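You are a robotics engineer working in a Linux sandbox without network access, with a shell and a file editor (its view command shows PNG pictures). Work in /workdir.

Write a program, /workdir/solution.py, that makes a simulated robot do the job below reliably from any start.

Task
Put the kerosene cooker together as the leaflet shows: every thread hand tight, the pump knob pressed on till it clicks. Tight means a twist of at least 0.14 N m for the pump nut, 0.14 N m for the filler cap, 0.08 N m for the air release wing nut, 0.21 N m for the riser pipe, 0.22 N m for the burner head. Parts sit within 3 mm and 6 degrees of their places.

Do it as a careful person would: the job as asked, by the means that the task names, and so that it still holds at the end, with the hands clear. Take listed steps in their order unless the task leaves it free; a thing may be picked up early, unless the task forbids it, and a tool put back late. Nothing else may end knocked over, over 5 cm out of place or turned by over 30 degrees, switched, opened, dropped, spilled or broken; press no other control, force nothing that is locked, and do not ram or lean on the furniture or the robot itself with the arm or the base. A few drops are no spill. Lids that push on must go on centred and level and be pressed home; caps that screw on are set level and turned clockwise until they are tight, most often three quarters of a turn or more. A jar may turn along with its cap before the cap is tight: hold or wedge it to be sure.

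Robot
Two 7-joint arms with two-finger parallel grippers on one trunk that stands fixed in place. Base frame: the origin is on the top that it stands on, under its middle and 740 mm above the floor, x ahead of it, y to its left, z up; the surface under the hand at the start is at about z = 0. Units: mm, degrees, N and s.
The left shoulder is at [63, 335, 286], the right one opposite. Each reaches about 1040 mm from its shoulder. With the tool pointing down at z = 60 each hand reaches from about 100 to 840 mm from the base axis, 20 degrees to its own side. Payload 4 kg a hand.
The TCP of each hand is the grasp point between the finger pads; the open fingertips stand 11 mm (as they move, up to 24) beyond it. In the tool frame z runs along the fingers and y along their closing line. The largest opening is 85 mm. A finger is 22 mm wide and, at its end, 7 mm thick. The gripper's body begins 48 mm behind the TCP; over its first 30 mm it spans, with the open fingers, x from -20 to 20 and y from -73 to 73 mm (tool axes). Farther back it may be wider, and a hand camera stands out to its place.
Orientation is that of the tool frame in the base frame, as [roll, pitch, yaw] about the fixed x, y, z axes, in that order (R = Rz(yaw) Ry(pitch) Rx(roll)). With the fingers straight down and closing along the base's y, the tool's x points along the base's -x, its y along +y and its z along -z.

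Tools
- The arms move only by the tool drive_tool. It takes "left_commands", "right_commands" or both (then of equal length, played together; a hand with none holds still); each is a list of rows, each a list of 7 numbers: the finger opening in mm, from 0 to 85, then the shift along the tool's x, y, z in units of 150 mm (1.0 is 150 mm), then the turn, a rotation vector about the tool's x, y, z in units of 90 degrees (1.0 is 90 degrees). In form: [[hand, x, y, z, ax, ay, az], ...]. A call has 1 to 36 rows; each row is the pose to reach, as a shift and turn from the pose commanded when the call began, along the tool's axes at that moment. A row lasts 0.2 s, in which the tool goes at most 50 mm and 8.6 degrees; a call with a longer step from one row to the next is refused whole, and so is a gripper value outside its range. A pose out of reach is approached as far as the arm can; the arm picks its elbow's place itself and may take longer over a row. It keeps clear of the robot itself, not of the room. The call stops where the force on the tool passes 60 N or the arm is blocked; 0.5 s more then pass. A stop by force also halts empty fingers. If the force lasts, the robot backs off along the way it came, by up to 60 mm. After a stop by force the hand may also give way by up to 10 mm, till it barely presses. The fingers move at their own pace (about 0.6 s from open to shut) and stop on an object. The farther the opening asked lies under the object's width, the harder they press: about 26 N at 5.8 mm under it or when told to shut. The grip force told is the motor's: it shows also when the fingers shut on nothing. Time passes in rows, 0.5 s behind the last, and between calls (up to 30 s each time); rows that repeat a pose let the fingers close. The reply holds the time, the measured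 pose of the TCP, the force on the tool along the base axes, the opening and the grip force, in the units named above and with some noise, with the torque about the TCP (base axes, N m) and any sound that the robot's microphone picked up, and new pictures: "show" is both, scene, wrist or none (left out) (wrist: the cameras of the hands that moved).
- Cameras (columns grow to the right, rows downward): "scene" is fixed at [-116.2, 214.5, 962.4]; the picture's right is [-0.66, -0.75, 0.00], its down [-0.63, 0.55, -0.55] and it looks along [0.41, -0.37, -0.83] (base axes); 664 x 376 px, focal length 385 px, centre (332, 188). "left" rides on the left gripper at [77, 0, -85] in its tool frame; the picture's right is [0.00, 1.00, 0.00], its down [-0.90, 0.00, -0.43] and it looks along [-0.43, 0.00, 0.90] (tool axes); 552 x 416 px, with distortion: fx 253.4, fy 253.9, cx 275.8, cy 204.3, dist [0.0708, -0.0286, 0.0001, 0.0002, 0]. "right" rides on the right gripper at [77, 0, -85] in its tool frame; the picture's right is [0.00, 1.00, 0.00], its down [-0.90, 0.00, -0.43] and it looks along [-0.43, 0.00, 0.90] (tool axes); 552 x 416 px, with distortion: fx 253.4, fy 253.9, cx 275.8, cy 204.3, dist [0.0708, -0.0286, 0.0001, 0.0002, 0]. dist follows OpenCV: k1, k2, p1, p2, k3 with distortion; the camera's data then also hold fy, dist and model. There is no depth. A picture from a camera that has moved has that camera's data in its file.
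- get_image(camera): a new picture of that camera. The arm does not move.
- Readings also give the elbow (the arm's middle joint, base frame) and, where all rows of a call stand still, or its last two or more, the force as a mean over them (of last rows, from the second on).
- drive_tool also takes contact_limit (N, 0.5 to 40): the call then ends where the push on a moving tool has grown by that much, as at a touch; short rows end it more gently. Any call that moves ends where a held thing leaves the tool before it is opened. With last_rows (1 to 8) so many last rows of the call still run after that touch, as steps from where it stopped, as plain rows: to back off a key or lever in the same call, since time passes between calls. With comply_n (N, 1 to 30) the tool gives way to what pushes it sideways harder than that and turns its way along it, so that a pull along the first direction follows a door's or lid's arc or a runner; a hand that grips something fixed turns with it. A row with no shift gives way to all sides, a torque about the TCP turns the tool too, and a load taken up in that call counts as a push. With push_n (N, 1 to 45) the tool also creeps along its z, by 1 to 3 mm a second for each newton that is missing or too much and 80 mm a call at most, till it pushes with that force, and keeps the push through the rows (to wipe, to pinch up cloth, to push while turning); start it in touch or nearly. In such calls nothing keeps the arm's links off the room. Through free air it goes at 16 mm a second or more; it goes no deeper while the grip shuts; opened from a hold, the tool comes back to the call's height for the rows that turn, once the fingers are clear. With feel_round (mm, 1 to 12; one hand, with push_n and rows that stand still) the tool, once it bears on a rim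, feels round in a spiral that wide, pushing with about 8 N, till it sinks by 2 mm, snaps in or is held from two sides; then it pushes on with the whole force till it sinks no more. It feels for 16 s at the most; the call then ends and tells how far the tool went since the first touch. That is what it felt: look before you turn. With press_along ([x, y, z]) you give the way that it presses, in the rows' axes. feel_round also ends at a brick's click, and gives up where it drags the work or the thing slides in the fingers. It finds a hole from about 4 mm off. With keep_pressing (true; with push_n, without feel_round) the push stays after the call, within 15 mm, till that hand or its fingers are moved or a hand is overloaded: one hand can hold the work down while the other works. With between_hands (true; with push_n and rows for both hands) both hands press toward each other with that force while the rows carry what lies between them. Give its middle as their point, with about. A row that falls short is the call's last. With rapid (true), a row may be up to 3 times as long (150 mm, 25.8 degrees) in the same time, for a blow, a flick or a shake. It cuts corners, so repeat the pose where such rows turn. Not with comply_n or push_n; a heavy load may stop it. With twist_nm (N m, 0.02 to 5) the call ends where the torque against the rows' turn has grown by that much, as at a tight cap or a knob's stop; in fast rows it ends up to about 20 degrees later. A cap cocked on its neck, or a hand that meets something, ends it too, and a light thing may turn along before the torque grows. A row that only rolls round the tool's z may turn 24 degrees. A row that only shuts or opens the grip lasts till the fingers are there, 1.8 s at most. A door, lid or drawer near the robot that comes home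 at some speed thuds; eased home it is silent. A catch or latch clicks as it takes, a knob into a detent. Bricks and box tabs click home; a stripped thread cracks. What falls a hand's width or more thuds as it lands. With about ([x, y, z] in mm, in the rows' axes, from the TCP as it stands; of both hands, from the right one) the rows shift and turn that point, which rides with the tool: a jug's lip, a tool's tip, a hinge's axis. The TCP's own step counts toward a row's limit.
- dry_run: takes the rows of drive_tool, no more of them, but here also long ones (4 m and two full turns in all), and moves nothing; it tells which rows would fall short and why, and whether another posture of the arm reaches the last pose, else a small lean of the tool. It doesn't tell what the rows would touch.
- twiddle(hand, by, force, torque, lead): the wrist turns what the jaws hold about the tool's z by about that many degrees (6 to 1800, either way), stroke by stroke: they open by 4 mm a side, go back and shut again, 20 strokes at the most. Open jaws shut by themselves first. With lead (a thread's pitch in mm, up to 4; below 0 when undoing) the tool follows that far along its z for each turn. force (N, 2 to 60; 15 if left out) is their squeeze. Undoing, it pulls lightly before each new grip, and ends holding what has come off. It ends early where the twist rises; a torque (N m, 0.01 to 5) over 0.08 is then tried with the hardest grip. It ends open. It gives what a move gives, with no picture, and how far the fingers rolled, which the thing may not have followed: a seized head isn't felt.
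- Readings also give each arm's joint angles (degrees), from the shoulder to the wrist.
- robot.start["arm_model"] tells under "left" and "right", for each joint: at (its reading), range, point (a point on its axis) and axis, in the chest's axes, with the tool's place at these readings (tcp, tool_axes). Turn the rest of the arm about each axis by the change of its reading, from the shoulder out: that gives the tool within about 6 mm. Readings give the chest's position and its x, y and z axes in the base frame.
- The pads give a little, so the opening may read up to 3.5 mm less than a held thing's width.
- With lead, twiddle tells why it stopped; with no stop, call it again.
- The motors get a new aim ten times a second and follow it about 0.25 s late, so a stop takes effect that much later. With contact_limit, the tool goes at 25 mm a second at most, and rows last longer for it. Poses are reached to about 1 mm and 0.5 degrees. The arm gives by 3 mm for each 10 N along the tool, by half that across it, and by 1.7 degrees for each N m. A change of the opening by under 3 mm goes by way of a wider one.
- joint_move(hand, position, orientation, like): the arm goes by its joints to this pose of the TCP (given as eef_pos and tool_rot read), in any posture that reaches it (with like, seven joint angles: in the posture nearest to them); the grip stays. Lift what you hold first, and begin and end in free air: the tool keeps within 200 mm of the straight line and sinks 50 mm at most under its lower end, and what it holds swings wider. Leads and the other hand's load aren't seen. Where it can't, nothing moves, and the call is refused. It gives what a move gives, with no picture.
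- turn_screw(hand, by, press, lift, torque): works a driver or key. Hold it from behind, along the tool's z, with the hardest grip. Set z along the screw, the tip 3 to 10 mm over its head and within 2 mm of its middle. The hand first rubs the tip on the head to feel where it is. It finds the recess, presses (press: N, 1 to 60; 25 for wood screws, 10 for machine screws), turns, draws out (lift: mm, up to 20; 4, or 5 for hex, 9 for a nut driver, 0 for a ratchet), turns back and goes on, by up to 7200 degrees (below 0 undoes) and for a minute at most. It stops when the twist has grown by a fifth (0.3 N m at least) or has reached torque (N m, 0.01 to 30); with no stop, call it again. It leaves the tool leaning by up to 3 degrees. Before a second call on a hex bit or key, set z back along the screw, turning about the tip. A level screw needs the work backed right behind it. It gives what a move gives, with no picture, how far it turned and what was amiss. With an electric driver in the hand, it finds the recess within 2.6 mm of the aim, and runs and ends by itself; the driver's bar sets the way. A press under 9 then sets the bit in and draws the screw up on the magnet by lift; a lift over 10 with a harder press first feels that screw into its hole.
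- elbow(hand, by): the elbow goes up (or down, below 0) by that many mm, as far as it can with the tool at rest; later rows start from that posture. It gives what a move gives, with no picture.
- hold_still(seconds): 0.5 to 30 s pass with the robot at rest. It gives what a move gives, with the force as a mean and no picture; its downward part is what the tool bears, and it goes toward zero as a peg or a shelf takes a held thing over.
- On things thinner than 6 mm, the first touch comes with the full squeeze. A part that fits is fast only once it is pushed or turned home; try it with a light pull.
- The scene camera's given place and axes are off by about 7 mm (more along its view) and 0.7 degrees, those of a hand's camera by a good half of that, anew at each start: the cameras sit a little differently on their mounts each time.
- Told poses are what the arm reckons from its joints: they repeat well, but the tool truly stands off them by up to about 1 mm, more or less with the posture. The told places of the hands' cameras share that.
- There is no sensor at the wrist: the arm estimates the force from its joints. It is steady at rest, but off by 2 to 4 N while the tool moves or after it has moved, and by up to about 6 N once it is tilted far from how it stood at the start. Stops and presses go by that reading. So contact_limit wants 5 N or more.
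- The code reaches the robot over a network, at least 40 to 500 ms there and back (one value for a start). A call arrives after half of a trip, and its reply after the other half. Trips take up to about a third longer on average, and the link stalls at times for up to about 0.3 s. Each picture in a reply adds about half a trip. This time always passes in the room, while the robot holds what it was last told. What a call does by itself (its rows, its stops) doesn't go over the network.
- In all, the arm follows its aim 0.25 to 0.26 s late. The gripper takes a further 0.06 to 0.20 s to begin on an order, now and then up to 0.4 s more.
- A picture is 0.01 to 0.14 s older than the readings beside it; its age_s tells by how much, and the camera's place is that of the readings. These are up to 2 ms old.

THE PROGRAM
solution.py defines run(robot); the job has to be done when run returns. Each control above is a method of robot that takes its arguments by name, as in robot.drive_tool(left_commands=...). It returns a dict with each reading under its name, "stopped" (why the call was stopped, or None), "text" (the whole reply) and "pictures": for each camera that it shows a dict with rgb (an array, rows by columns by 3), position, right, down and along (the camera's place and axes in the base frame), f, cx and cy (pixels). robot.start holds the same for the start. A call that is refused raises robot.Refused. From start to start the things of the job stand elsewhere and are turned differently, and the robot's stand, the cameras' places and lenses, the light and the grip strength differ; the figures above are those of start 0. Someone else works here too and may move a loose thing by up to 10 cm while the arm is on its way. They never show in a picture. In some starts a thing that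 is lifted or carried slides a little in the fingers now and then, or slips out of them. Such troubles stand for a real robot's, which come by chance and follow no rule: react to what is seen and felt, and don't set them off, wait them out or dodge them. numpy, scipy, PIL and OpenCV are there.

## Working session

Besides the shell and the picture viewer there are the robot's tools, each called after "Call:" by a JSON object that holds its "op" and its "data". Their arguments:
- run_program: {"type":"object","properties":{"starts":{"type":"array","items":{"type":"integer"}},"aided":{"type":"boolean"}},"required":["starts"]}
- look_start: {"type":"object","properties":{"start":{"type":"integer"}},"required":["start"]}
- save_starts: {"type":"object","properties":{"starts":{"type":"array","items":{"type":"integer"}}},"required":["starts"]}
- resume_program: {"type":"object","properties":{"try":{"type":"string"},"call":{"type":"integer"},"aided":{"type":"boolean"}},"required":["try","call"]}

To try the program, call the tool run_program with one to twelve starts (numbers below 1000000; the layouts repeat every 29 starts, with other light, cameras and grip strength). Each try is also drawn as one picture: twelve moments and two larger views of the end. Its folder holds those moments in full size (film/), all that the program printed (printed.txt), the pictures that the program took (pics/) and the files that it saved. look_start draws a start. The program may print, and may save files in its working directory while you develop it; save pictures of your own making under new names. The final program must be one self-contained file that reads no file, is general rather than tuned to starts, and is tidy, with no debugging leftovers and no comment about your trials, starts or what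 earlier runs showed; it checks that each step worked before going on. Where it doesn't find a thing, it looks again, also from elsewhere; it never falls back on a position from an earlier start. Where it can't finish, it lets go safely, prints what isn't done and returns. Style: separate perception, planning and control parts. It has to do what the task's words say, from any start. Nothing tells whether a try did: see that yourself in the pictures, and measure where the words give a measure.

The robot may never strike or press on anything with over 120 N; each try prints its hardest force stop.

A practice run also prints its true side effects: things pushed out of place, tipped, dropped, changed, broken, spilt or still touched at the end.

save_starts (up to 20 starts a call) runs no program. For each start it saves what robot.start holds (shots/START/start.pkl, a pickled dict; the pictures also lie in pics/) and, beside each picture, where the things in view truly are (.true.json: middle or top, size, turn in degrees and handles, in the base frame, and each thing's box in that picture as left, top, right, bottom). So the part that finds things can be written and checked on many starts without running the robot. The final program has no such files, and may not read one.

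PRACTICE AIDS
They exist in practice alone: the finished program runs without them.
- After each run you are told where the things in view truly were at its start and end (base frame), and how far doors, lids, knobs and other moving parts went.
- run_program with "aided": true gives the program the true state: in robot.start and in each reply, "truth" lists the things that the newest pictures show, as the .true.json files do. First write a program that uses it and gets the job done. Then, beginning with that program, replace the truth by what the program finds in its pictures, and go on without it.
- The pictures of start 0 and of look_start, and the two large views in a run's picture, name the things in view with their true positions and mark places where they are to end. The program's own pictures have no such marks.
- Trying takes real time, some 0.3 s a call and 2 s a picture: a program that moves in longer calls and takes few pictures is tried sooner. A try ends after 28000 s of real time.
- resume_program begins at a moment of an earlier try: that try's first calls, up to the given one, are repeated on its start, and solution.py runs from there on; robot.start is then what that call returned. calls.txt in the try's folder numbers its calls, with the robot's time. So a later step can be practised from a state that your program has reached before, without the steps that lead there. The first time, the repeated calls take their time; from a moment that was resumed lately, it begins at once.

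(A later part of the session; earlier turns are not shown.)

Call:
{"op": "run_program", "data": {"starts": [125,104,113,114,115,121,122,123,126,127,129,130]}}

```text
start 125: the program ran to its end; ended at 1416 s after 574 calls; force stops 0; side effects: none; picture: runs/031_start125/film.png
truly, at the start (base frame, mm): cooker tank middle [414.0, -119.0, 57.0], turned -87.0 degrees; pump plunger middle [137.0, 14.0, 46.0], turned -80.0 degrees; fibre washer middle [219.0, -337.0, 18.0], turned -90.0 degrees; priming dish middle [192.0, -121.0, 7.0], turned -22.0 degrees; inner burner cap middle [543.0, -597.0, 11.0], turned 136.0 degrees; outer burner cap middle [579.0, -313.0, 15.0], turned 176.0 degrees; cooker leg middle [100.0, 219.0, 106.0], turned -80.0 degrees; cooker leg middle [109.0, 168.0, 106.0], turned -80.0 degrees; cooker leg middle [118.0, 117.0, 106.0], turned -80.0 degrees; cooker leg middle [128.0, 65.0, 106.0], turned -80.0 degrees; pan support middle [344.0, 164.0, 11.0], turned 98.0 degrees; pump nut middle [272.0, -204.0, 8.0], turned 141.0 degrees; pump knob middle [380.0, -609.0, 13.0], turned -164.0 degrees; filler cap middle [170.0, -273.0, 9.0], turned -178.0 degrees; air release wing nut middle [226.0, -191.0, 14.0], turned -92.0 degrees; riser pipe middle [361.0, -537.0, 40.0], turned 24.0 degrees
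truly, at the end (base frame, mm): cooker tank middle [413.0, -118.0, 57.0], turned -88.0 degrees; pump plunger middle [415.0, -172.0, 118.0], turned -108.0 degrees; priming dish middle [413.0, -119.0, 145.0], turned -10.0 degrees; outer burner cap middle [413.0, -118.0, 196.0], turned -153.0 degrees; cooker leg middle [342.0, -52.0, 130.0], turned 12.0 degrees; cooker leg middle [479.0, -47.0, 130.0], turned -108.0 degrees; cooker leg middle [347.0, -189.0, 130.0], turned -137.0 degrees; cooker leg middle [484.0, -184.0, 130.0], turned -138.0 degrees; pan support middle [413.0, -117.0, 227.0], turned 2.0 degrees; pump nut middle [415.0, -172.0, 112.0], turned -112.0 degrees; pump knob middle [415.0, -172.0, 162.0], turned -102.0 degrees; filler cap middle [411.0, -64.0, 95.0], turned -106.0 degrees; air release wing nut middle [357.0, -120.0, 100.0], turned 32.0 degrees; riser pipe middle [413.0, -118.0, 120.0], turned 174.0 degrees; burner head middle [413.0, -118.0, 168.0], turned 28.0 degrees; pickle cup middle [332.0, 590.0, 16.0], turned -90.0 degrees
fibre washer: done
pump plunger: done
air release wing nut: done
filler cap: the left arm refused a move (it found no way there; nothing moved)
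filler cap: the left arm refused a move (it found no way there; nothing moved)
filler cap: done
pump nut: done
pump knob: done
riser pipe: done
priming dish: done
burner head: done
inner burner cap: done
outer burner cap: done
cooker leg: done
cooker leg: done
cooker leg: done
cooker leg: done
pan support: done

start 104: the program ran to its end; ended at 2301 s after 834 calls; force stops 0; side effects: none; picture: runs/031_start104/film.png
truly, at the start (base frame, mm): cooker tank middle [321.0, 0.0, 57.0], turned -90.0 degrees; pump plunger middle [251.0, 184.0, 46.0], turned -91.0 degrees; fibre washer middle [255.0, -150.0, 18.0], turned -92.0 degrees; priming dish middle [482.0, -436.0, 7.0], turned 177.0 degrees; inner burner cap middle [196.0, -153.0, 13.0], turned 83.0 degrees; outer burner cap middle [101.0, 64.0, 15.0], turned 42.0 degrees; cooker leg middle [256.0, 392.0, 106.0], turned -91.0 degrees; cooker leg middle [255.0, 340.0, 106.0], turned -91.0 degrees; cooker leg middle [254.0, 288.0, 106.0], turned -91.0 degrees; cooker leg middle [253.0, 236.0, 106.0], turned -91.0 degrees; pan support middle [425.0, 253.0, 11.0], turned -8.0 degrees; pump nut middle [375.0, -303.0, 16.0], turned 131.0 degrees; pump knob middle [172.0, -287.0, 13.0], turned 52.0 degrees; filler cap middle [475.0, -144.0, 17.0], turned 119.0 degrees; air release wing nut middle [446.0, -298.0, 22.0], turned 51.0 degrees; riser pipe middle [484.0, -373.0, 40.0], turned -149.0 degrees
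truly, at the end (base frame, mm): cooker tank middle [320.0, -3.0, 57.0], turned -93.0 degrees; pump plunger middle [317.0, -57.0, 118.0], turned -109.0 degrees; priming dish middle [319.0, -3.0, 145.0], turned -66.0 degrees; outer burner cap middle [320.0, -3.0, 196.0], turned -73.0 degrees; cooker leg middle [392.0, 62.0, 130.0], turned -137.0 degrees; cooker leg middle [384.0, -75.0, 130.0], turned 81.0 degrees; cooker leg middle [255.0, 69.0, 130.0], turned -79.0 degrees; cooker leg middle [247.0, -68.0, 130.0], turned -124.0 degrees; pan support middle [320.0, -3.0, 227.0], turned -93.0 degrees; pump nut middle [317.0, -57.0, 112.0], turned -60.0 degrees; pump knob middle [317.0, -57.0, 162.0], turned -27.0 degrees; filler cap middle [322.0, 51.0, 95.0], turned -106.0 degrees; air release wing nut middle [264.0, 0.0, 100.0], turned -32.0 degrees; riser pipe middle [320.0, -3.0, 120.0], turned -34.0 degrees; burner head middle [320.0, -3.0, 168.0], turned 127.0 degrees; cup lid middle [419.0, 479.0, 10.0], turned -90.0 degrees
fibre washer: done
pump plunger: done
air release wing nut: it slipped out of the fingers
air release wing nut: done
filler cap: done
pump nut: done
pump knob: done
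riser pipe: done
priming dish: done
burner head: it isn't where it was seen
burner head: done
inner burner cap: done
outer burner cap: it slipped out of the fingers
outer burner cap: the left arm has no free way
outer burner cap: it slipped out of the fingers
outer burner cap: done
cooker leg: it doesn't go on
cooker leg: done
cooker leg: done
cooker leg: done
cooker leg: done
pan support: done

start 113: the program ran to its end; ended at 1456 s after 584 calls; force stops 0; side effects: none; picture: runs/031_start113/film.png
truly, at the start (base frame, mm): cooker tank middle [300.0, -151.0, 57.0], turned 6.0 degrees; fibre washer middle [240.0, -332.0, 18.0], turned -86.0 degrees; priming dish middle [305.0, -316.0, 15.0], turned 110.0 degrees; inner burner cap middle [368.0, -513.0, 19.0], turned 36.0 degrees; outer burner cap middle [548.0, -141.0, 15.0], turned 18.0 degrees; cooker leg middle [176.0, 247.0, 106.0], turned -97.0 degrees; cooker leg middle [170.0, 195.0, 106.0], turned -97.0 degrees; cooker leg middle [163.0, 144.0, 106.0], turned -97.0 degrees; cooker leg middle [157.0, 92.0, 106.0], turned -97.0 degrees; pan support middle [429.0, 140.0, 11.0], turned -101.0 degrees; pump nut middle [311.0, -446.0, 16.0], turned -44.0 degrees; pump knob middle [260.0, -634.0, 13.0], turned -152.0 degrees; air release wing nut middle [269.0, -587.0, 14.0], turned -50.0 degrees; riser pipe middle [476.0, -205.0, 32.0], turned 158.0 degrees; burner head middle [418.0, -398.0, 34.0], turned 41.0 degrees; parts board middle [357.0, -413.0, 8.0], turned -86.0 degrees
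truly, at the end (base frame, mm): cooker tank middle [299.0, -151.0, 57.0], turned 5.0 degrees; pump plunger middle [353.0, -146.0, 118.0], turned -93.0 degrees; priming dish middle [299.0, -151.0, 145.0], turned 159.0 degrees; outer burner cap middle [299.0, -151.0, 196.0], turned 83.0 degrees; cooker leg middle [374.0, -213.0, 130.0], turned -151.0 degrees; cooker leg middle [362.0, -76.0, 130.0], turned -91.0 degrees; cooker leg middle [237.0, -226.0, 130.0], turned -129.0 degrees; cooker leg middle [225.0, -89.0, 130.0], turned -92.0 degrees; pan support middle [299.0, -151.0, 227.0], turned -175.0 degrees; pump nut middle [353.0, -146.0, 112.0], turned 131.0 degrees; pump knob middle [353.0, -146.0, 162.0], turned -70.0 degrees; filler cap middle [246.0, -156.0, 95.0], turned 19.0 degrees; air release wing nut middle [304.0, -207.0, 100.0], turned 116.0 degrees; riser pipe middle [299.0, -151.0, 120.0], turned 87.0 degrees; burner head middle [299.0, -151.0, 168.0], turned -136.0 degrees; chutney cup middle [419.0, 503.0, 16.0], turned -90.0 degrees
fibre washer: done
pump plunger: done
air release wing nut: done
filler cap: it isn't where it was seen
filler cap: done
pump nut: done
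pump knob: done
riser pipe: it slipped out of the fingers
riser pipe: done
priming dish: done
burner head: done
inner burner cap: done
outer burner cap: it slipped out of the fingers
outer burner cap: done
cooker leg: done
cooker leg: done
cooker leg: it slipped out of the fingers
cooker leg: done
cooker leg: done
pan support: done

start 114: the program ran to its end; ended at 1500 s after 543 calls; force stops 0; side effects: none; picture: runs/031_start114/film.png
truly, at the start (base frame, mm): cooker tank middle [375.0, -93.0, 57.0], turned -96.0 degrees; pump plunger middle [161.0, -2.0, 46.0], turned -97.0 degrees; fibre washer middle [196.0, -326.0, 18.0], turned -90.0 degrees; inner burner cap middle [477.0, -529.0, 14.0], turned 86.0 degrees; outer burner cap middle [168.0, -157.0, 15.0], turned 154.0 degrees; cooker leg middle [185.0, 205.0, 106.0], turned -97.0 degrees; cooker leg middle [179.0, 153.0, 106.0], turned -97.0 degrees; cooker leg middle [173.0, 102.0, 106.0], turned -97.0 degrees; cooker leg middle [167.0, 50.0, 106.0], turned -97.0 degrees; pan support middle [412.0, 150.0, 11.0], turned -100.0 degrees; pump nut middle [511.0, -518.0, 8.0], turned 0.0 degrees; pump knob middle [363.0, -598.0, 13.0], turned 145.0 degrees; filler cap middle [247.0, -345.0, 17.0], turned 125.0 degrees; air release wing nut middle [549.0, -268.0, 14.0], turned -127.0 degrees; riser pipe middle [375.0, -495.0, 40.0], turned -66.0 degrees; burner head middle [364.0, -413.0, 34.0], turned -125.0 degrees
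truly, at the end (base frame, mm): cooker tank middle [374.0, -94.0, 57.0], turned -99.0 degrees; pump plunger middle [366.0, -147.0, 118.0], turned -103.0 degrees; fibre washer middle [375.0, -93.0, 87.0], turned -144.0 degrees; priming dish middle [374.0, -94.0, 145.0], turned 114.0 degrees; inner burner cap middle [501.0, -620.0, 11.0], turned 133.0 degrees; outer burner cap middle [168.0, -157.0, 15.0], turned 154.0 degrees; cooker leg middle [185.0, 205.0, 106.0], turned -97.0 degrees; cooker leg middle [179.0, 153.0, 106.0], turned -97.0 degrees; cooker leg middle [173.0, 102.0, 106.0], turned -97.0 degrees; cooker leg middle [167.0, 50.0, 106.0], turned -97.0 degrees; pan support middle [412.0, 150.0, 11.0], turned -100.0 degrees; pump nut middle [366.0, -147.0, 112.0], turned 151.0 degrees; pump knob middle [366.0, -147.0, 162.0], turned -133.0 degrees; filler cap middle [382.0, -40.0, 95.0], turned 66.0 degrees; air release wing nut middle [319.0, -85.0, 100.0], turned 33.0 degrees; riser pipe middle [374.0, -94.0, 120.0], turned 75.0 degrees
fibre washer: done
pump plunger: done
air release wing nut: it slipped out of the fingers
air release wing nut: it isn't where it was seen
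air release wing nut: done
filler cap: it slipped out of the fingers
filler cap: it slipped out of the fingers
filler cap: done
pump nut: done
pump knob: done
riser pipe: done
priming dish: done
burner head: done
inner burner cap: the right arm has no free way
inner burner cap: the right arm has no free way
inner burner cap: the right arm has no free way
inner burner cap: the right arm has no free way
inner burner cap: the right arm has no free way
inner burner cap: the right arm has no free way
inner burner cap: the right arm has no free way
inner burner cap: the right arm has no free way
inner burner cap: the right arm has no free way
inner burner cap: the right arm has no free way
inner burner cap: the right arm has no free way
inner burner cap: the right arm has no free way
inner burner cap: the right arm has no free way
inner burner cap: the right arm has no free way
inner burner cap: the right arm has no free way
inner burner cap: the right arm has no free way
inner burner cap: the right arm has no free way
watchdog

start 115: the program ran to its end; ended at 1515 s after 577 calls; force stops 0; side effects: none; picture: runs/031_start115/film.png
truly, at the start (base frame, mm): cooker tank middle [388.0, -308.0, 57.0], turned -127.0 degrees; fibre washer middle [219.0, -537.0, 18.0], turned -90.0 degrees; priming dish middle [174.0, -332.0, 7.0], turned 128.0 degrees; inner burner cap middle [482.0, -464.0, 11.0], turned -147.0 degrees; outer burner cap middle [115.0, -424.0, 15.0], turned -97.0 degrees; cooker leg middle [126.0, -10.0, 106.0], turned -65.0 degrees; cooker leg middle [149.0, -57.0, 106.0], turned -65.0 degrees; cooker leg middle [171.0, -103.0, 106.0], turned -65.0 degrees; cooker leg middle [193.0, -150.0, 106.0], turned -65.0 degrees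; pan support middle [405.0, -52.0, 11.0], turned -85.0 degrees; pump nut middle [382.0, -522.0, 16.0], turned -58.0 degrees; pump knob middle [206.0, -497.0, 21.0], turned 172.0 degrees; filler cap middle [459.0, -569.0, 17.0], turned -142.0 degrees; air release wing nut middle [329.0, -773.0, 14.0], turned -174.0 degrees; riser pipe middle [136.0, -694.0, 32.0], turned -27.0 degrees; burner head middle [474.0, -776.0, 26.0], turned -160.0 degrees
truly, at the end (base frame, mm): cooker tank middle [386.0, -306.0, 57.0], turned -128.0 degrees; pump plunger middle [352.0, -349.0, 118.0], turned -58.0 degrees; fibre washer middle [386.0, -306.0, 87.0], turned -10.0 degrees; priming dish middle [385.0, -307.0, 145.0], turned -155.0 degrees; inner burner cap middle [385.0, -306.0, 192.0], turned -108.0 degrees; outer burner cap middle [386.0, -306.0, 196.0], turned 76.0 degrees; cooker leg middle [482.0, -294.0, 130.0], turned -148.0 degrees; cooker leg middle [373.0, -210.0, 130.0], turned -132.0 degrees; cooker leg middle [289.0, -319.0, 130.0], turned -117.0 degrees; cooker leg middle [398.0, -403.0, 130.0], turned -163.0 degrees; pan support middle [386.0, -306.0, 227.0], turned -127.0 degrees; pump nut middle [353.0, -349.0, 112.0], turned 84.0 degrees; pump knob middle [352.0, -349.0, 162.0], turned -152.0 degrees; filler cap middle [419.0, -264.0, 95.0], turned 10.0 degrees; air release wing nut middle [341.0, -272.0, 100.0], turned -78.0 degrees; riser pipe middle [386.0, -306.0, 120.0], turned 139.0 degrees
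fibre washer: done
pump plunger: done
air release wing nut: done
filler cap: done
pump nut: done
pump knob: done
riser pipe: done
priming dish: done
burner head: done
inner burner cap: the fingers didn't close on it
inner burner cap: done
outer burner cap: done
cooker leg: done
cooker leg: done
cooker leg: done
cooker leg: done
pan support: done

start 121: the program ran to its end; ended at 1304 s after 537 calls; force stops 0; side effects: none; picture: runs/031_start121/film.png
truly, at the start (base frame, mm): cooker tank middle [362.0, -261.0, 57.0], turned 2.0 degrees; pump plunger middle [182.0, -149.0, 46.0], turned -94.0 degrees; fibre washer middle [219.0, -437.0, 18.0], turned -90.0 degrees; priming dish middle [207.0, -316.0, 7.0], turned 50.0 degrees; inner burner cap middle [509.0, -638.0, 11.0], turned -28.0 degrees; outer burner cap middle [215.0, -509.0, 23.0], turned -155.0 degrees; cooker leg middle [197.0, 59.0, 106.0], turned -94.0 degrees; cooker leg middle [193.0, 7.0, 106.0], turned -94.0 degrees; cooker leg middle [189.0, -45.0, 106.0], turned -94.0 degrees; cooker leg middle [185.0, -97.0, 106.0], turned -94.0 degrees; pan support middle [412.0, -31.0, 11.0], turned 76.0 degrees; pump knob middle [444.0, -445.0, 21.0], turned -100.0 degrees; filler cap middle [353.0, -461.0, 17.0], turned 10.0 degrees; air release wing nut middle [579.0, -569.0, 14.0], turned -46.0 degrees; riser pipe middle [83.0, -681.0, 32.0], turned 131.0 degrees; burner head middle [507.0, -323.0, 26.0], turned 145.0 degrees
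truly, at the end (base frame, mm): cooker tank middle [363.0, -262.0, 57.0], turned 1.0 degrees; pump plunger middle [417.0, -261.0, 118.0], turned 132.0 degrees; priming dish middle [363.0, -262.0, 145.0], turned 46.0 degrees; outer burner cap middle [363.0, -262.0, 196.0], turned -93.0 degrees; cooker leg middle [430.0, -192.0, 130.0], turned -153.0 degrees; cooker leg middle [293.0, -195.0, 130.0], turned -138.0 degrees; cooker leg middle [433.0, -329.0, 130.0], turned -152.0 degrees; cooker leg middle [296.0, -332.0, 130.0], turned -153.0 degrees; pan support middle [362.0, -261.0, 227.0], turned 1.0 degrees; pump nut middle [417.0, -261.0, 112.0], turned 132.0 degrees; pump knob middle [417.0, -261.0, 162.0], turned -69.0 degrees; filler cap middle [309.0, -263.0, 95.0], turned 172.0 degrees; air release wing nut middle [364.0, -318.0, 100.0], turned 92.0 degrees; riser pipe middle [363.0, -262.0, 120.0], turned -115.0 degrees; burner head middle [363.0, -262.0, 168.0], turned -45.0 degrees; parts board middle [330.0, -525.0, 8.0], turned -90.0 degrees
fibre washer: done
pump plunger: done
air release wing nut: done
filler cap: done
pump nut: done
pump knob: done
riser pipe: done
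priming dish: done
burner head: done
inner burner cap: done
outer burner cap: done
cooker leg: done
cooker leg: done
cooker leg: done
cooker leg: done
pan support: done

start 122: the program ran to its end; ended at 1467 s after 564 calls; force stops 0; side effects: none; picture: runs/031_start122/film.png
truly, at the start (base frame, mm): cooker tank middle [278.0, -135.0, 57.0], turned 158.0 degrees; fibre washer middle [219.0, -337.0, 18.0], turned -90.0 degrees; priming dish middle [450.0, -178.0, 7.0], turned -26.0 degrees; inner burner cap middle [518.0, -223.0, 11.0], turned 86.0 degrees; outer burner cap middle [542.0, -308.0, 15.0], turned -174.0 degrees; cooker leg middle [180.0, 230.0, 106.0], turned -93.0 degrees; cooker leg middle [177.0, 178.0, 106.0], turned -93.0 degrees; cooker leg middle [173.0, 126.0, 106.0], turned -93.0 degrees; cooker leg middle [170.0, 74.0, 106.0], turned -93.0 degrees; pan support middle [435.0, 141.0, 11.0], turned -171.0 degrees; pump nut middle [238.0, -630.0, 8.0], turned -102.0 degrees; pump knob middle [403.0, -612.0, 13.0], turned 58.0 degrees; filler cap middle [125.0, -413.0, 9.0], turned 179.0 degrees; air release wing nut middle [157.0, -570.0, 14.0], turned 89.0 degrees; riser pipe middle [382.0, -539.0, 40.0], turned 100.0 degrees; burner head middle [121.0, -484.0, 26.0], turned 41.0 degrees
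truly, at the end (base frame, mm): cooker tank middle [278.0, -134.0, 57.0], turned 158.0 degrees; pump plunger middle [228.0, -115.0, 118.0], turned -115.0 degrees; fibre washer middle [279.0, -135.0, 87.0], turned -157.0 degrees; priming dish middle [279.0, -134.0, 145.0], turned -45.0 degrees; outer burner cap middle [278.0, -135.0, 196.0], turned -91.0 degrees; cooker leg middle [317.0, -224.0, 130.0], turned -10.0 degrees; cooker leg middle [367.0, -96.0, 130.0], turned -130.0 degrees; cooker leg middle [189.0, -173.0, 130.0], turned -115.0 degrees; pan support middle [278.0, -135.0, 227.0], turned -112.0 degrees; pump knob middle [228.0, -115.0, 162.0], turned 156.0 degrees; filler cap middle [328.0, -154.0, 95.0], turned -137.0 degrees; burner head middle [278.0, -134.0, 168.0], turned -121.0 degrees; chutney cup middle [419.0, 503.0, 16.0], turned -90.0 degrees; pickle cup middle [419.0, 590.0, 16.0], turned -90.0 degrees; chutney cup middle [332.0, 503.0, 16.0], turned -90.0 degrees; pickle cup middle [332.0, 590.0, 16.0], turned -90.0 degrees
fibre washer: done
pump plunger: done
air release wing nut: done
filler cap: it isn't where it was seen
filler cap: done
pump nut: done
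pump knob: done
riser pipe: done
priming dish: done
burner head: done
inner burner cap: done
outer burner cap: done
cooker leg: done
cooker leg: done
cooker leg: done
cooker leg: done
pan support: done

start 123: the program ran to its end; ended at 1558 s after 598 calls; force stops 0; side effects: none; picture: runs/031_start123/film.png
truly, at the start (base frame, mm): cooker tank middle [380.0, -275.0, 57.0], turned 85.0 degrees; pump plunger middle [98.0, -123.0, 46.0], turned -93.0 degrees; fibre washer middle [169.0, -487.0, 18.0], turned -90.0 degrees; priming dish middle [-15.0, -627.0, 7.0], turned 176.0 degrees; inner burner cap middle [106.0, -575.0, 13.0], turned -98.0 degrees; outer burner cap middle [46.0, -454.0, 15.0], turned -142.0 degrees; cooker leg middle [110.0, 85.0, 106.0], turned -93.0 degrees; cooker leg middle [107.0, 33.0, 106.0], turned -93.0 degrees; cooker leg middle [104.0, -19.0, 106.0], turned -93.0 degrees; cooker leg middle [101.0, -71.0, 106.0], turned -93.0 degrees; pan support middle [397.0, -1.0, 11.0], turned 95.0 degrees; pump nut middle [397.0, -420.0, 8.0], turned 5.0 degrees; pump knob middle [309.0, -669.0, 21.0], turned 145.0 degrees; filler cap middle [358.0, -648.0, 17.0], turned -178.0 degrees; air release wing nut middle [316.0, -502.0, 22.0], turned 66.0 degrees; riser pipe middle [258.0, -780.0, 32.0], turned 129.0 degrees
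truly, at the end (base frame, mm): cooker tank middle [378.0, -274.0, 57.0], turned 82.0 degrees; pump plunger middle [385.0, -221.0, 118.0], turned -116.0 degrees; fibre washer middle [378.0, -274.0, 87.0], turned -39.0 degrees; priming dish middle [377.0, -274.0, 145.0], turned -30.0 degrees; outer burner cap middle [377.0, -274.0, 196.0], turned 104.0 degrees; cooker leg middle [455.0, -216.0, 130.0], turned -162.0 degrees; cooker leg middle [436.0, -352.0, 130.0], turned -176.0 degrees; cooker leg middle [320.0, -197.0, 130.0], turned -146.0 degrees; cooker leg middle [300.0, -332.0, 130.0], turned -162.0 degrees; pan support middle [377.0, -274.0, 227.0], turned 82.0 degrees; pump nut middle [385.0, -221.0, 112.0], turned -133.0 degrees; pump knob middle [385.0, -221.0, 162.0], turned -133.0 degrees; filler cap middle [370.0, -328.0, 95.0], turned -35.0 degrees; air release wing nut middle [433.0, -282.0, 100.0], turned -86.0 degrees; riser pipe middle [378.0, -274.0, 120.0], turned -65.0 degrees; burner head middle [378.0, -274.0, 168.0], turned 65.0 degrees
fibre washer: done
pump plunger: done
air release wing nut: done
filler cap: done
pump nut: done
pump knob: done
riser pipe: done
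priming dish: done
burner head: done
inner burner cap: done
outer burner cap: it isn't where it was seen
outer burner cap: done
cooker leg: done
cooker leg: done
cooker leg: done
cooker leg: done
pan support: done

start 126: the program ran to its end; ended at 2442 s after 763 calls; force stops 0; side effects: none; picture: runs/031_start126/film.png
truly, at the start (base frame, mm): cooker tank middle [327.0, -436.0, 57.0], turned 176.0 degrees; fibre washer middle [169.0, -587.0, 18.0], turned -90.0 degrees; priming dish middle [182.0, -416.0, 7.0], turned 145.0 degrees; inner burner cap middle [88.0, -578.0, 11.0], turned -71.0 degrees; outer burner cap middle [255.0, -777.0, 23.0], turned 133.0 degrees; cooker leg middle [125.0, -33.0, 106.0], turned -99.0 degrees; cooker leg middle [117.0, -84.0, 106.0], turned -99.0 degrees; cooker leg middle [108.0, -135.0, 106.0], turned -99.0 degrees; cooker leg middle [100.0, -187.0, 106.0], turned -99.0 degrees; pan support middle [354.0, -164.0, 11.0], turned 38.0 degrees; pump nut middle [61.0, -716.0, 8.0], turned -179.0 degrees; pump knob middle [81.0, -630.0, 13.0], turned -16.0 degrees; filler cap middle [66.0, -422.0, 9.0], turned 83.0 degrees; air release wing nut middle [296.0, -853.0, 14.0], turned -13.0 degrees; riser pipe middle [290.0, -577.0, 40.0], turned -147.0 degrees; burner head middle [368.0, -807.0, 34.0], turned -135.0 degrees
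truly, at the end (base frame, mm): cooker tank middle [327.0, -435.0, 57.0], turned 176.0 degrees; priming dish middle [335.0, -429.0, 131.0], turned 108.0 degrees; inner burner cap middle [88.0, -578.0, 11.0], turned -71.0 degrees; outer burner cap middle [257.0, -774.0, 23.0], turned 133.0 degrees; cooker leg middle [125.0, -33.0, 106.0], turned -99.0 degrees; cooker leg middle [117.0, -84.0, 106.0], turned -99.0 degrees; cooker leg middle [108.0, -135.0, 106.0], turned -99.0 degrees; cooker leg middle [100.0, -187.0, 106.0], turned -99.0 degrees; pan support middle [354.0, -164.0, 11.0], turned 38.0 degrees; filler cap middle [381.0, -438.0, 95.0], turned -77.0 degrees; riser pipe middle [327.0, -435.0, 120.0], turned -74.0 degrees; burner head middle [368.0, -807.0, 34.0], turned -135.0 degrees; rod holder middle [108.0, -135.0, 20.0], turned -99.0 degrees; cup lid middle [195.0, 79.0, 10.0], turned -90.0 degrees; parts board middle [280.0, -675.0, 8.0], turned -90.0 degrees
fibre washer: done
pump plunger: done
air release wing nut: done
filler cap: done
pump nut: done
pump knob: done
riser pipe: done
priming dish: it slipped out of the fingers
priming dish: it doesn't go on
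priming dish: it doesn't sit in its place
priming dish: the fingers didn't close on it
priming dish: the fingers didn't close on it
Stopped: the priming dish is nowhere to be seen. Not done: priming dish, burner head, inner burner cap, outer burner cap, cooker leg, cooker leg, cooker leg, cooker leg, pan support.

start 127: the program ran to its end; ended at 1701 s after 642 calls; force stops 0; side effects: none; picture: runs/031_start127/film.png
truly, at the start (base frame, mm): cooker tank middle [369.0, -264.0, 57.0], turned -75.0 degrees; pump plunger middle [119.0, -141.0, 46.0], turned -86.0 degrees; fibre washer middle [219.0, -437.0, 18.0], turned -90.0 degrees; priming dish middle [533.0, -450.0, 7.0], turned -71.0 degrees; inner burner cap middle [290.0, -730.0, 11.0], turned 14.0 degrees; outer burner cap middle [148.0, -284.0, 15.0], turned 42.0 degrees; cooker leg middle [104.0, 67.0, 106.0], turned -86.0 degrees; cooker leg middle [107.0, 15.0, 106.0], turned -86.0 degrees; cooker leg middle [111.0, -37.0, 106.0], turned -86.0 degrees; cooker leg middle [115.0, -89.0, 106.0], turned -86.0 degrees; pan support middle [409.0, 36.0, 11.0], turned -118.0 degrees; pump nut middle [220.0, -250.0, 8.0], turned 158.0 degrees; pump knob middle [108.0, -633.0, 13.0], turned 53.0 degrees; filler cap middle [128.0, -407.0, 9.0], turned 135.0 degrees; air release wing nut middle [137.0, -503.0, 14.0], turned -151.0 degrees; riser pipe middle [216.0, -605.0, 40.0], turned -4.0 degrees
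truly, at the end (base frame, mm): cooker tank middle [368.0, -264.0, 57.0], turned -75.0 degrees; pump plunger middle [382.0, -316.0, 118.0], turned -175.0 degrees; fibre washer middle [368.0, -264.0, 87.0], turned -105.0 degrees; priming dish middle [369.0, -264.0, 145.0], turned -105.0 degrees; outer burner cap middle [368.0, -264.0, 196.0], turned 37.0 degrees; cooker leg middle [416.0, -180.0, 130.0], turned -160.0 degrees; cooker leg middle [320.0, -349.0, 130.0], turned -167.0 degrees; cooker leg middle [284.0, -216.0, 130.0], turned -130.0 degrees; cooker leg middle [452.0, -312.0, 130.0], turned -161.0 degrees; pan support middle [367.0, -264.0, 227.0], turned -165.0 degrees; pump nut middle [382.0, -316.0, 112.0], turned -155.0 degrees; pump knob middle [382.0, -316.0, 162.0], turned 125.0 degrees; filler cap middle [354.0, -212.0, 95.0], turned 64.0 degrees; air release wing nut middle [314.0, -279.0, 100.0], turned 105.0 degrees; riser pipe middle [368.0, -264.0, 120.0], turned 8.0 degrees; burner head middle [368.0, -264.0, 168.0], turned 68.0 degrees
fibre washer: done
pump plunger: it slipped out of the fingers
pump plunger: done
air release wing nut: done
filler cap: done
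pump nut: it isn't where it was seen
pump nut: done
pump knob: done
riser pipe: done
priming dish: done
burner head: done
inner burner cap: done
outer burner cap: done
cooker leg: done
cooker leg: done
cooker leg: done
cooker leg: done
pan support: done

start 129: the program ran to its end; ended at 1442 s after 598 calls; force stops 0; side effects: none; picture: runs/031_start129/film.png
truly, at the start (base frame, mm): cooker tank middle [243.0, -154.0, 57.0], turned 48.0 degrees; fibre washer middle [219.0, -337.0, 18.0], turned -90.0 degrees; priming dish middle [431.0, -428.0, 15.0], turned 87.0 degrees; inner burner cap middle [534.0, -588.0, 11.0], turned 106.0 degrees; outer burner cap middle [456.0, -110.0, 15.0], turned -174.0 degrees; cooker leg middle [165.0, 245.0, 106.0], turned -80.0 degrees; cooker leg middle [174.0, 193.0, 106.0], turned -80.0 degrees; cooker leg middle [183.0, 142.0, 106.0], turned -80.0 degrees; cooker leg middle [193.0, 91.0, 106.0], turned -80.0 degrees; pan support middle [422.0, 149.0, 11.0], turned -70.0 degrees; pump nut middle [305.0, -625.0, 8.0], turned 117.0 degrees; pump knob middle [304.0, -337.0, 21.0], turned 131.0 degrees; filler cap middle [450.0, -224.0, 9.0], turned -130.0 degrees; air release wing nut middle [13.0, -252.0, 14.0], turned -11.0 degrees; riser pipe middle [262.0, -612.0, 12.0], turned -34.0 degrees; burner head middle [517.0, -303.0, 26.0], turned -148.0 degrees
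truly, at the end (base frame, mm): cooker tank middle [245.0, -154.0, 57.0], turned 47.0 degrees; priming dish middle [245.0, -155.0, 145.0], turned 148.0 degrees; outer burner cap middle [244.0, -155.0, 196.0], turned -157.0 degrees; cooker leg middle [148.0, -158.0, 130.0], turned -92.0 degrees; cooker leg middle [342.0, -151.0, 130.0], turned -122.0 degrees; cooker leg middle [249.0, -252.0, 130.0], turned -137.0 degrees; pan support middle [244.0, -154.0, 227.0], turned -43.0 degrees; pump nut middle [281.0, -115.0, 112.0], turned -32.0 degrees; pump knob middle [281.0, -115.0, 162.0], turned 149.0 degrees; filler cap middle [208.0, -194.0, 95.0], turned -21.0 degrees; air release wing nut middle [286.0, -192.0, 100.0], turned -152.0 degrees; riser pipe middle [245.0, -154.0, 120.0], turned -63.0 degrees; burner head middle [245.0, -154.0, 168.0], turned -37.0 degrees; chutney cup middle [419.0, 503.0, 16.0], turned -90.0 degrees; pickle cup middle [419.0, 590.0, 16.0], turned -90.0 degrees; chutney cup middle [332.0, 503.0, 16.0], turned -90.0 degrees
fibre washer: done
pump plunger: done
air release wing nut: the left arm can't reach the place
air release wing nut: done
filler cap: done
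pump nut: done
pump knob: done
riser pipe: done
priming dish: done
burner head: done
inner burner cap: done
outer burner cap: done
cooker leg: done
cooker leg: done
cooker leg: done
cooker leg: done
pan support: done

start 130: the program ran to its end; ended at 1321 s after 551 calls; force stops 0; side effects: none; picture: runs/031_start130/film.png
truly, at the start (base frame, mm): cooker tank middle [390.0, -60.0, 57.0], turned 66.0 degrees; pump plunger middle [202.0, 78.0, 46.0], turned -83.0 degrees; fibre washer middle [219.0, -287.0, 18.0], turned -90.0 degrees; priming dish middle [395.0, -262.0, 15.0], turned -166.0 degrees; inner burner cap middle [236.0, -191.0, 11.0], turned 133.0 degrees; outer burner cap middle [522.0, -475.0, 15.0], turned 24.0 degrees; cooker leg middle [178.0, 285.0, 106.0], turned -83.0 degrees; cooker leg middle [184.0, 233.0, 106.0], turned -83.0 degrees; cooker leg middle [190.0, 181.0, 106.0], turned -83.0 degrees; cooker leg middle [196.0, 130.0, 106.0], turned -83.0 degrees; pan support middle [408.0, 204.0, 11.0], turned 12.0 degrees; pump nut middle [150.0, -67.0, 8.0], turned 18.0 degrees; pump knob middle [413.0, -582.0, 13.0], turned 50.0 degrees; filler cap middle [210.0, -32.0, 9.0], turned 163.0 degrees; air release wing nut middle [325.0, -422.0, 22.0], turned 87.0 degrees; riser pipe middle [64.0, -214.0, 32.0], turned 47.0 degrees
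truly, at the end (base frame, mm): cooker tank middle [388.0, -61.0, 57.0], turned 67.0 degrees; pump plunger middle [409.0, -11.0, 118.0], turned -78.0 degrees; priming dish middle [387.0, -61.0, 145.0], turned -149.0 degrees; outer burner cap middle [388.0, -60.0, 196.0], turned 76.0 degrees; cooker leg middle [352.0, 29.0, 130.0], turned -107.0 degrees; cooker leg middle [424.0, -150.0, 130.0], turned 148.0 degrees; cooker leg middle [478.0, -24.0, 130.0], turned -121.0 degrees; cooker leg middle [298.0, -96.0, 130.0], turned -91.0 degrees; pan support middle [387.0, -61.0, 227.0], turned 67.0 degrees; pump nut middle [409.0, -11.0, 112.0], turned 117.0 degrees; filler cap middle [367.0, -110.0, 95.0], turned -100.0 degrees; air release wing nut middle [440.0, -83.0, 100.0], turned -53.0 degrees; riser pipe middle [388.0, -61.0, 120.0], turned -99.0 degrees; burner head middle [388.0, -61.0, 168.0], turned -104.0 degrees; pickle cup middle [245.0, 640.0, 16.0], turned -90.0 degrees; parts board middle [330.0, -375.0, 8.0], turned -90.0 degrees
fibre washer: done
pump plunger: done
air release wing nut: done
filler cap: done
pump nut: done
pump knob: done
riser pipe: done
priming dish: done
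burner head: done
inner burner cap: done
outer burner cap: done
cooker leg: done
cooker leg: done
cooker leg: done
cooker leg: done
pan support: done
```

```bash
cd /workdir; grep -n "SETBACK\|==\|SEARCH" runs/031_start114/log.txt | head -60; echo; grep -n "SETBACK\|==\|SEARCH" runs/031_start126/log.txt
```

```text
54: 277.1 #73 == fibre washer cpu 67 mem 342 05:36:36
72: 319.6 #93 == pump plunger cpu 71 mem 343 05:37:37
89: 349.1 #110 == air release wing nut cpu 74 mem 343 05:38:23
101: 378.7 #122 SETBACK it slipped out of the fingers [ 549.8 -268.6   98.2] call<swing<follow<travel<approach<align<insert<mou
102: 378.7 #122 SEARCH air release wing nut [ 549.8 -268.6   98.2]
111: 408.8 #132 SETBACK it isn't where it was seen [ 504.1 -250.7   14. ] confirm<take
112: 408.8 #132 SEARCH air release wing nut [ 504.1 -250.7   14. ]
164: 621.2 #215 == filler cap cpu 88 mem 344 05:45:10
176: 646.1 #227 SETBACK it slipped out of the fingers [ 284.9 -287.   158.8] call<swing<follow<travel<approach<align<insert<mou
177: 646.1 #227 SEARCH filler cap [ 284.9 -287.   158.8]
192: 693.4 #243 SETBACK it slipped out of the fingers [ 465.9 -445.3  132.7] call<swing<follow<travel<approach<set_down
193: 693.4 #243 SEARCH filler cap [ 465.9 -445.3  132.7]
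251: 936.6 #331 == pump nut cpu 133 mem 368 05:52:40
275:1038.4 #370 == pump knob cpu 137 mem 368 05:55:05
294:1077.2 #391 == riser pipe cpu 139 mem 368 05:55:54
325:1196.3 #450 == priming dish cpu 144 mem 368 05:58:54
343:1236.8 #472 == burner head cpu 148 mem 489 05:59:47
366:1327.7 #507 == inner burner cap cpu 153 mem 489 06:03:40
380:1386.4 #527 SETBACK the right arm has no free way None travel<approach<take
383:1391.5 #528 SETBACK the right arm has no free way None travel<approach<take
386:1397.9 #529 SETBACK the right arm has no free way None travel<approach<take
389:1403.0 #530 SETBACK the right arm has no free way None travel<approach<take
392:1410.1 #531 SETBACK the right arm has no free way None travel<approach<take
395:1416.5 #532 SETBACK the right arm has no free way None travel<approach<take
398:1424.9 #533 SETBACK the right arm has no free way None travel<approach<take
401:1434.5 #534 SETBACK the right arm has no free way None travel<approach<take
404:1440.6 #535 SETBACK the right arm has no free way None travel<approach<take
407:1447.0 #536 SETBACK the right arm has no free way None travel<approach<take
410:1453.9 #537 SETBACK the right arm has no free way None travel<approach<take
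413:1462.6 #538 SETBACK the right arm has no free way None travel<approach<take
416:1469.7 #539 SETBACK the right arm has no free way None travel<approach<take
419:1477.3 #540 SETBACK the right arm has no free way None travel<approach<take
422:1483.8 #541 SETBACK the right arm has no free way None travel<approach<take
425:1491.2 #542 SETBACK the right arm has no free way None travel<approach<take
428:1500.0 #543 SETBACK the right arm has no free way None travel<approach<take

37: 174.1 #59 == fibre washer cpu 49 mem 286 05:32:07
54: 244.2 #77 == pump plunger cpu 53 mem 286 05:33:38
55: 244.2 #77 SEARCH pump plunger None
101: 461.7 #136 == air release wing nut cpu 76 mem 286 05:38:14
133: 617.1 #197 == filler cap cpu 79 mem 286 05:42:43
169: 762.1 #253 == pump nut cpu 86 mem 286 05:46:43
197: 899.7 #304 == pump knob cpu 89 mem 286 05:50:47
216: 941.7 #325 == riser pipe cpu 92 mem 286 05:51:41
251:1095.5 #396 == priming dish cpu 97 mem 293 05:55:21
272:1150.3 #422 SETBACK it slipped out of the fingers [  68.3 -622.1  128.1] call<swing<follow<travel<approach<align<insert<mou
273:1150.3 #422 SEARCH priming dish [  68.3 -622.1  128.1]
317:1268.4 #471 SETBACK it doesn't go on None insert<mount
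350:1351.4 #506 SETBACK it doesn't sit in its place [ 326.8 -433.8  146. ] mount
362:1374.8 #514 SEARCH priming dish [ 326.8 -433.8  146. ]
446:1837.2 #616 SETBACK the fingers didn't close on it [ 257.9 -774.3   14.3] lift<take
447:1837.2 #616 SEARCH priming dish [ 257.9 -774.3   14.3]
499:2166.6 #696 SETBACK the fingers didn't close on it [ 257.  -773.5   14.2] lift<take
500:2166.6 #696 SEARCH priming dish [ 257.  -773.5   14.2]
```

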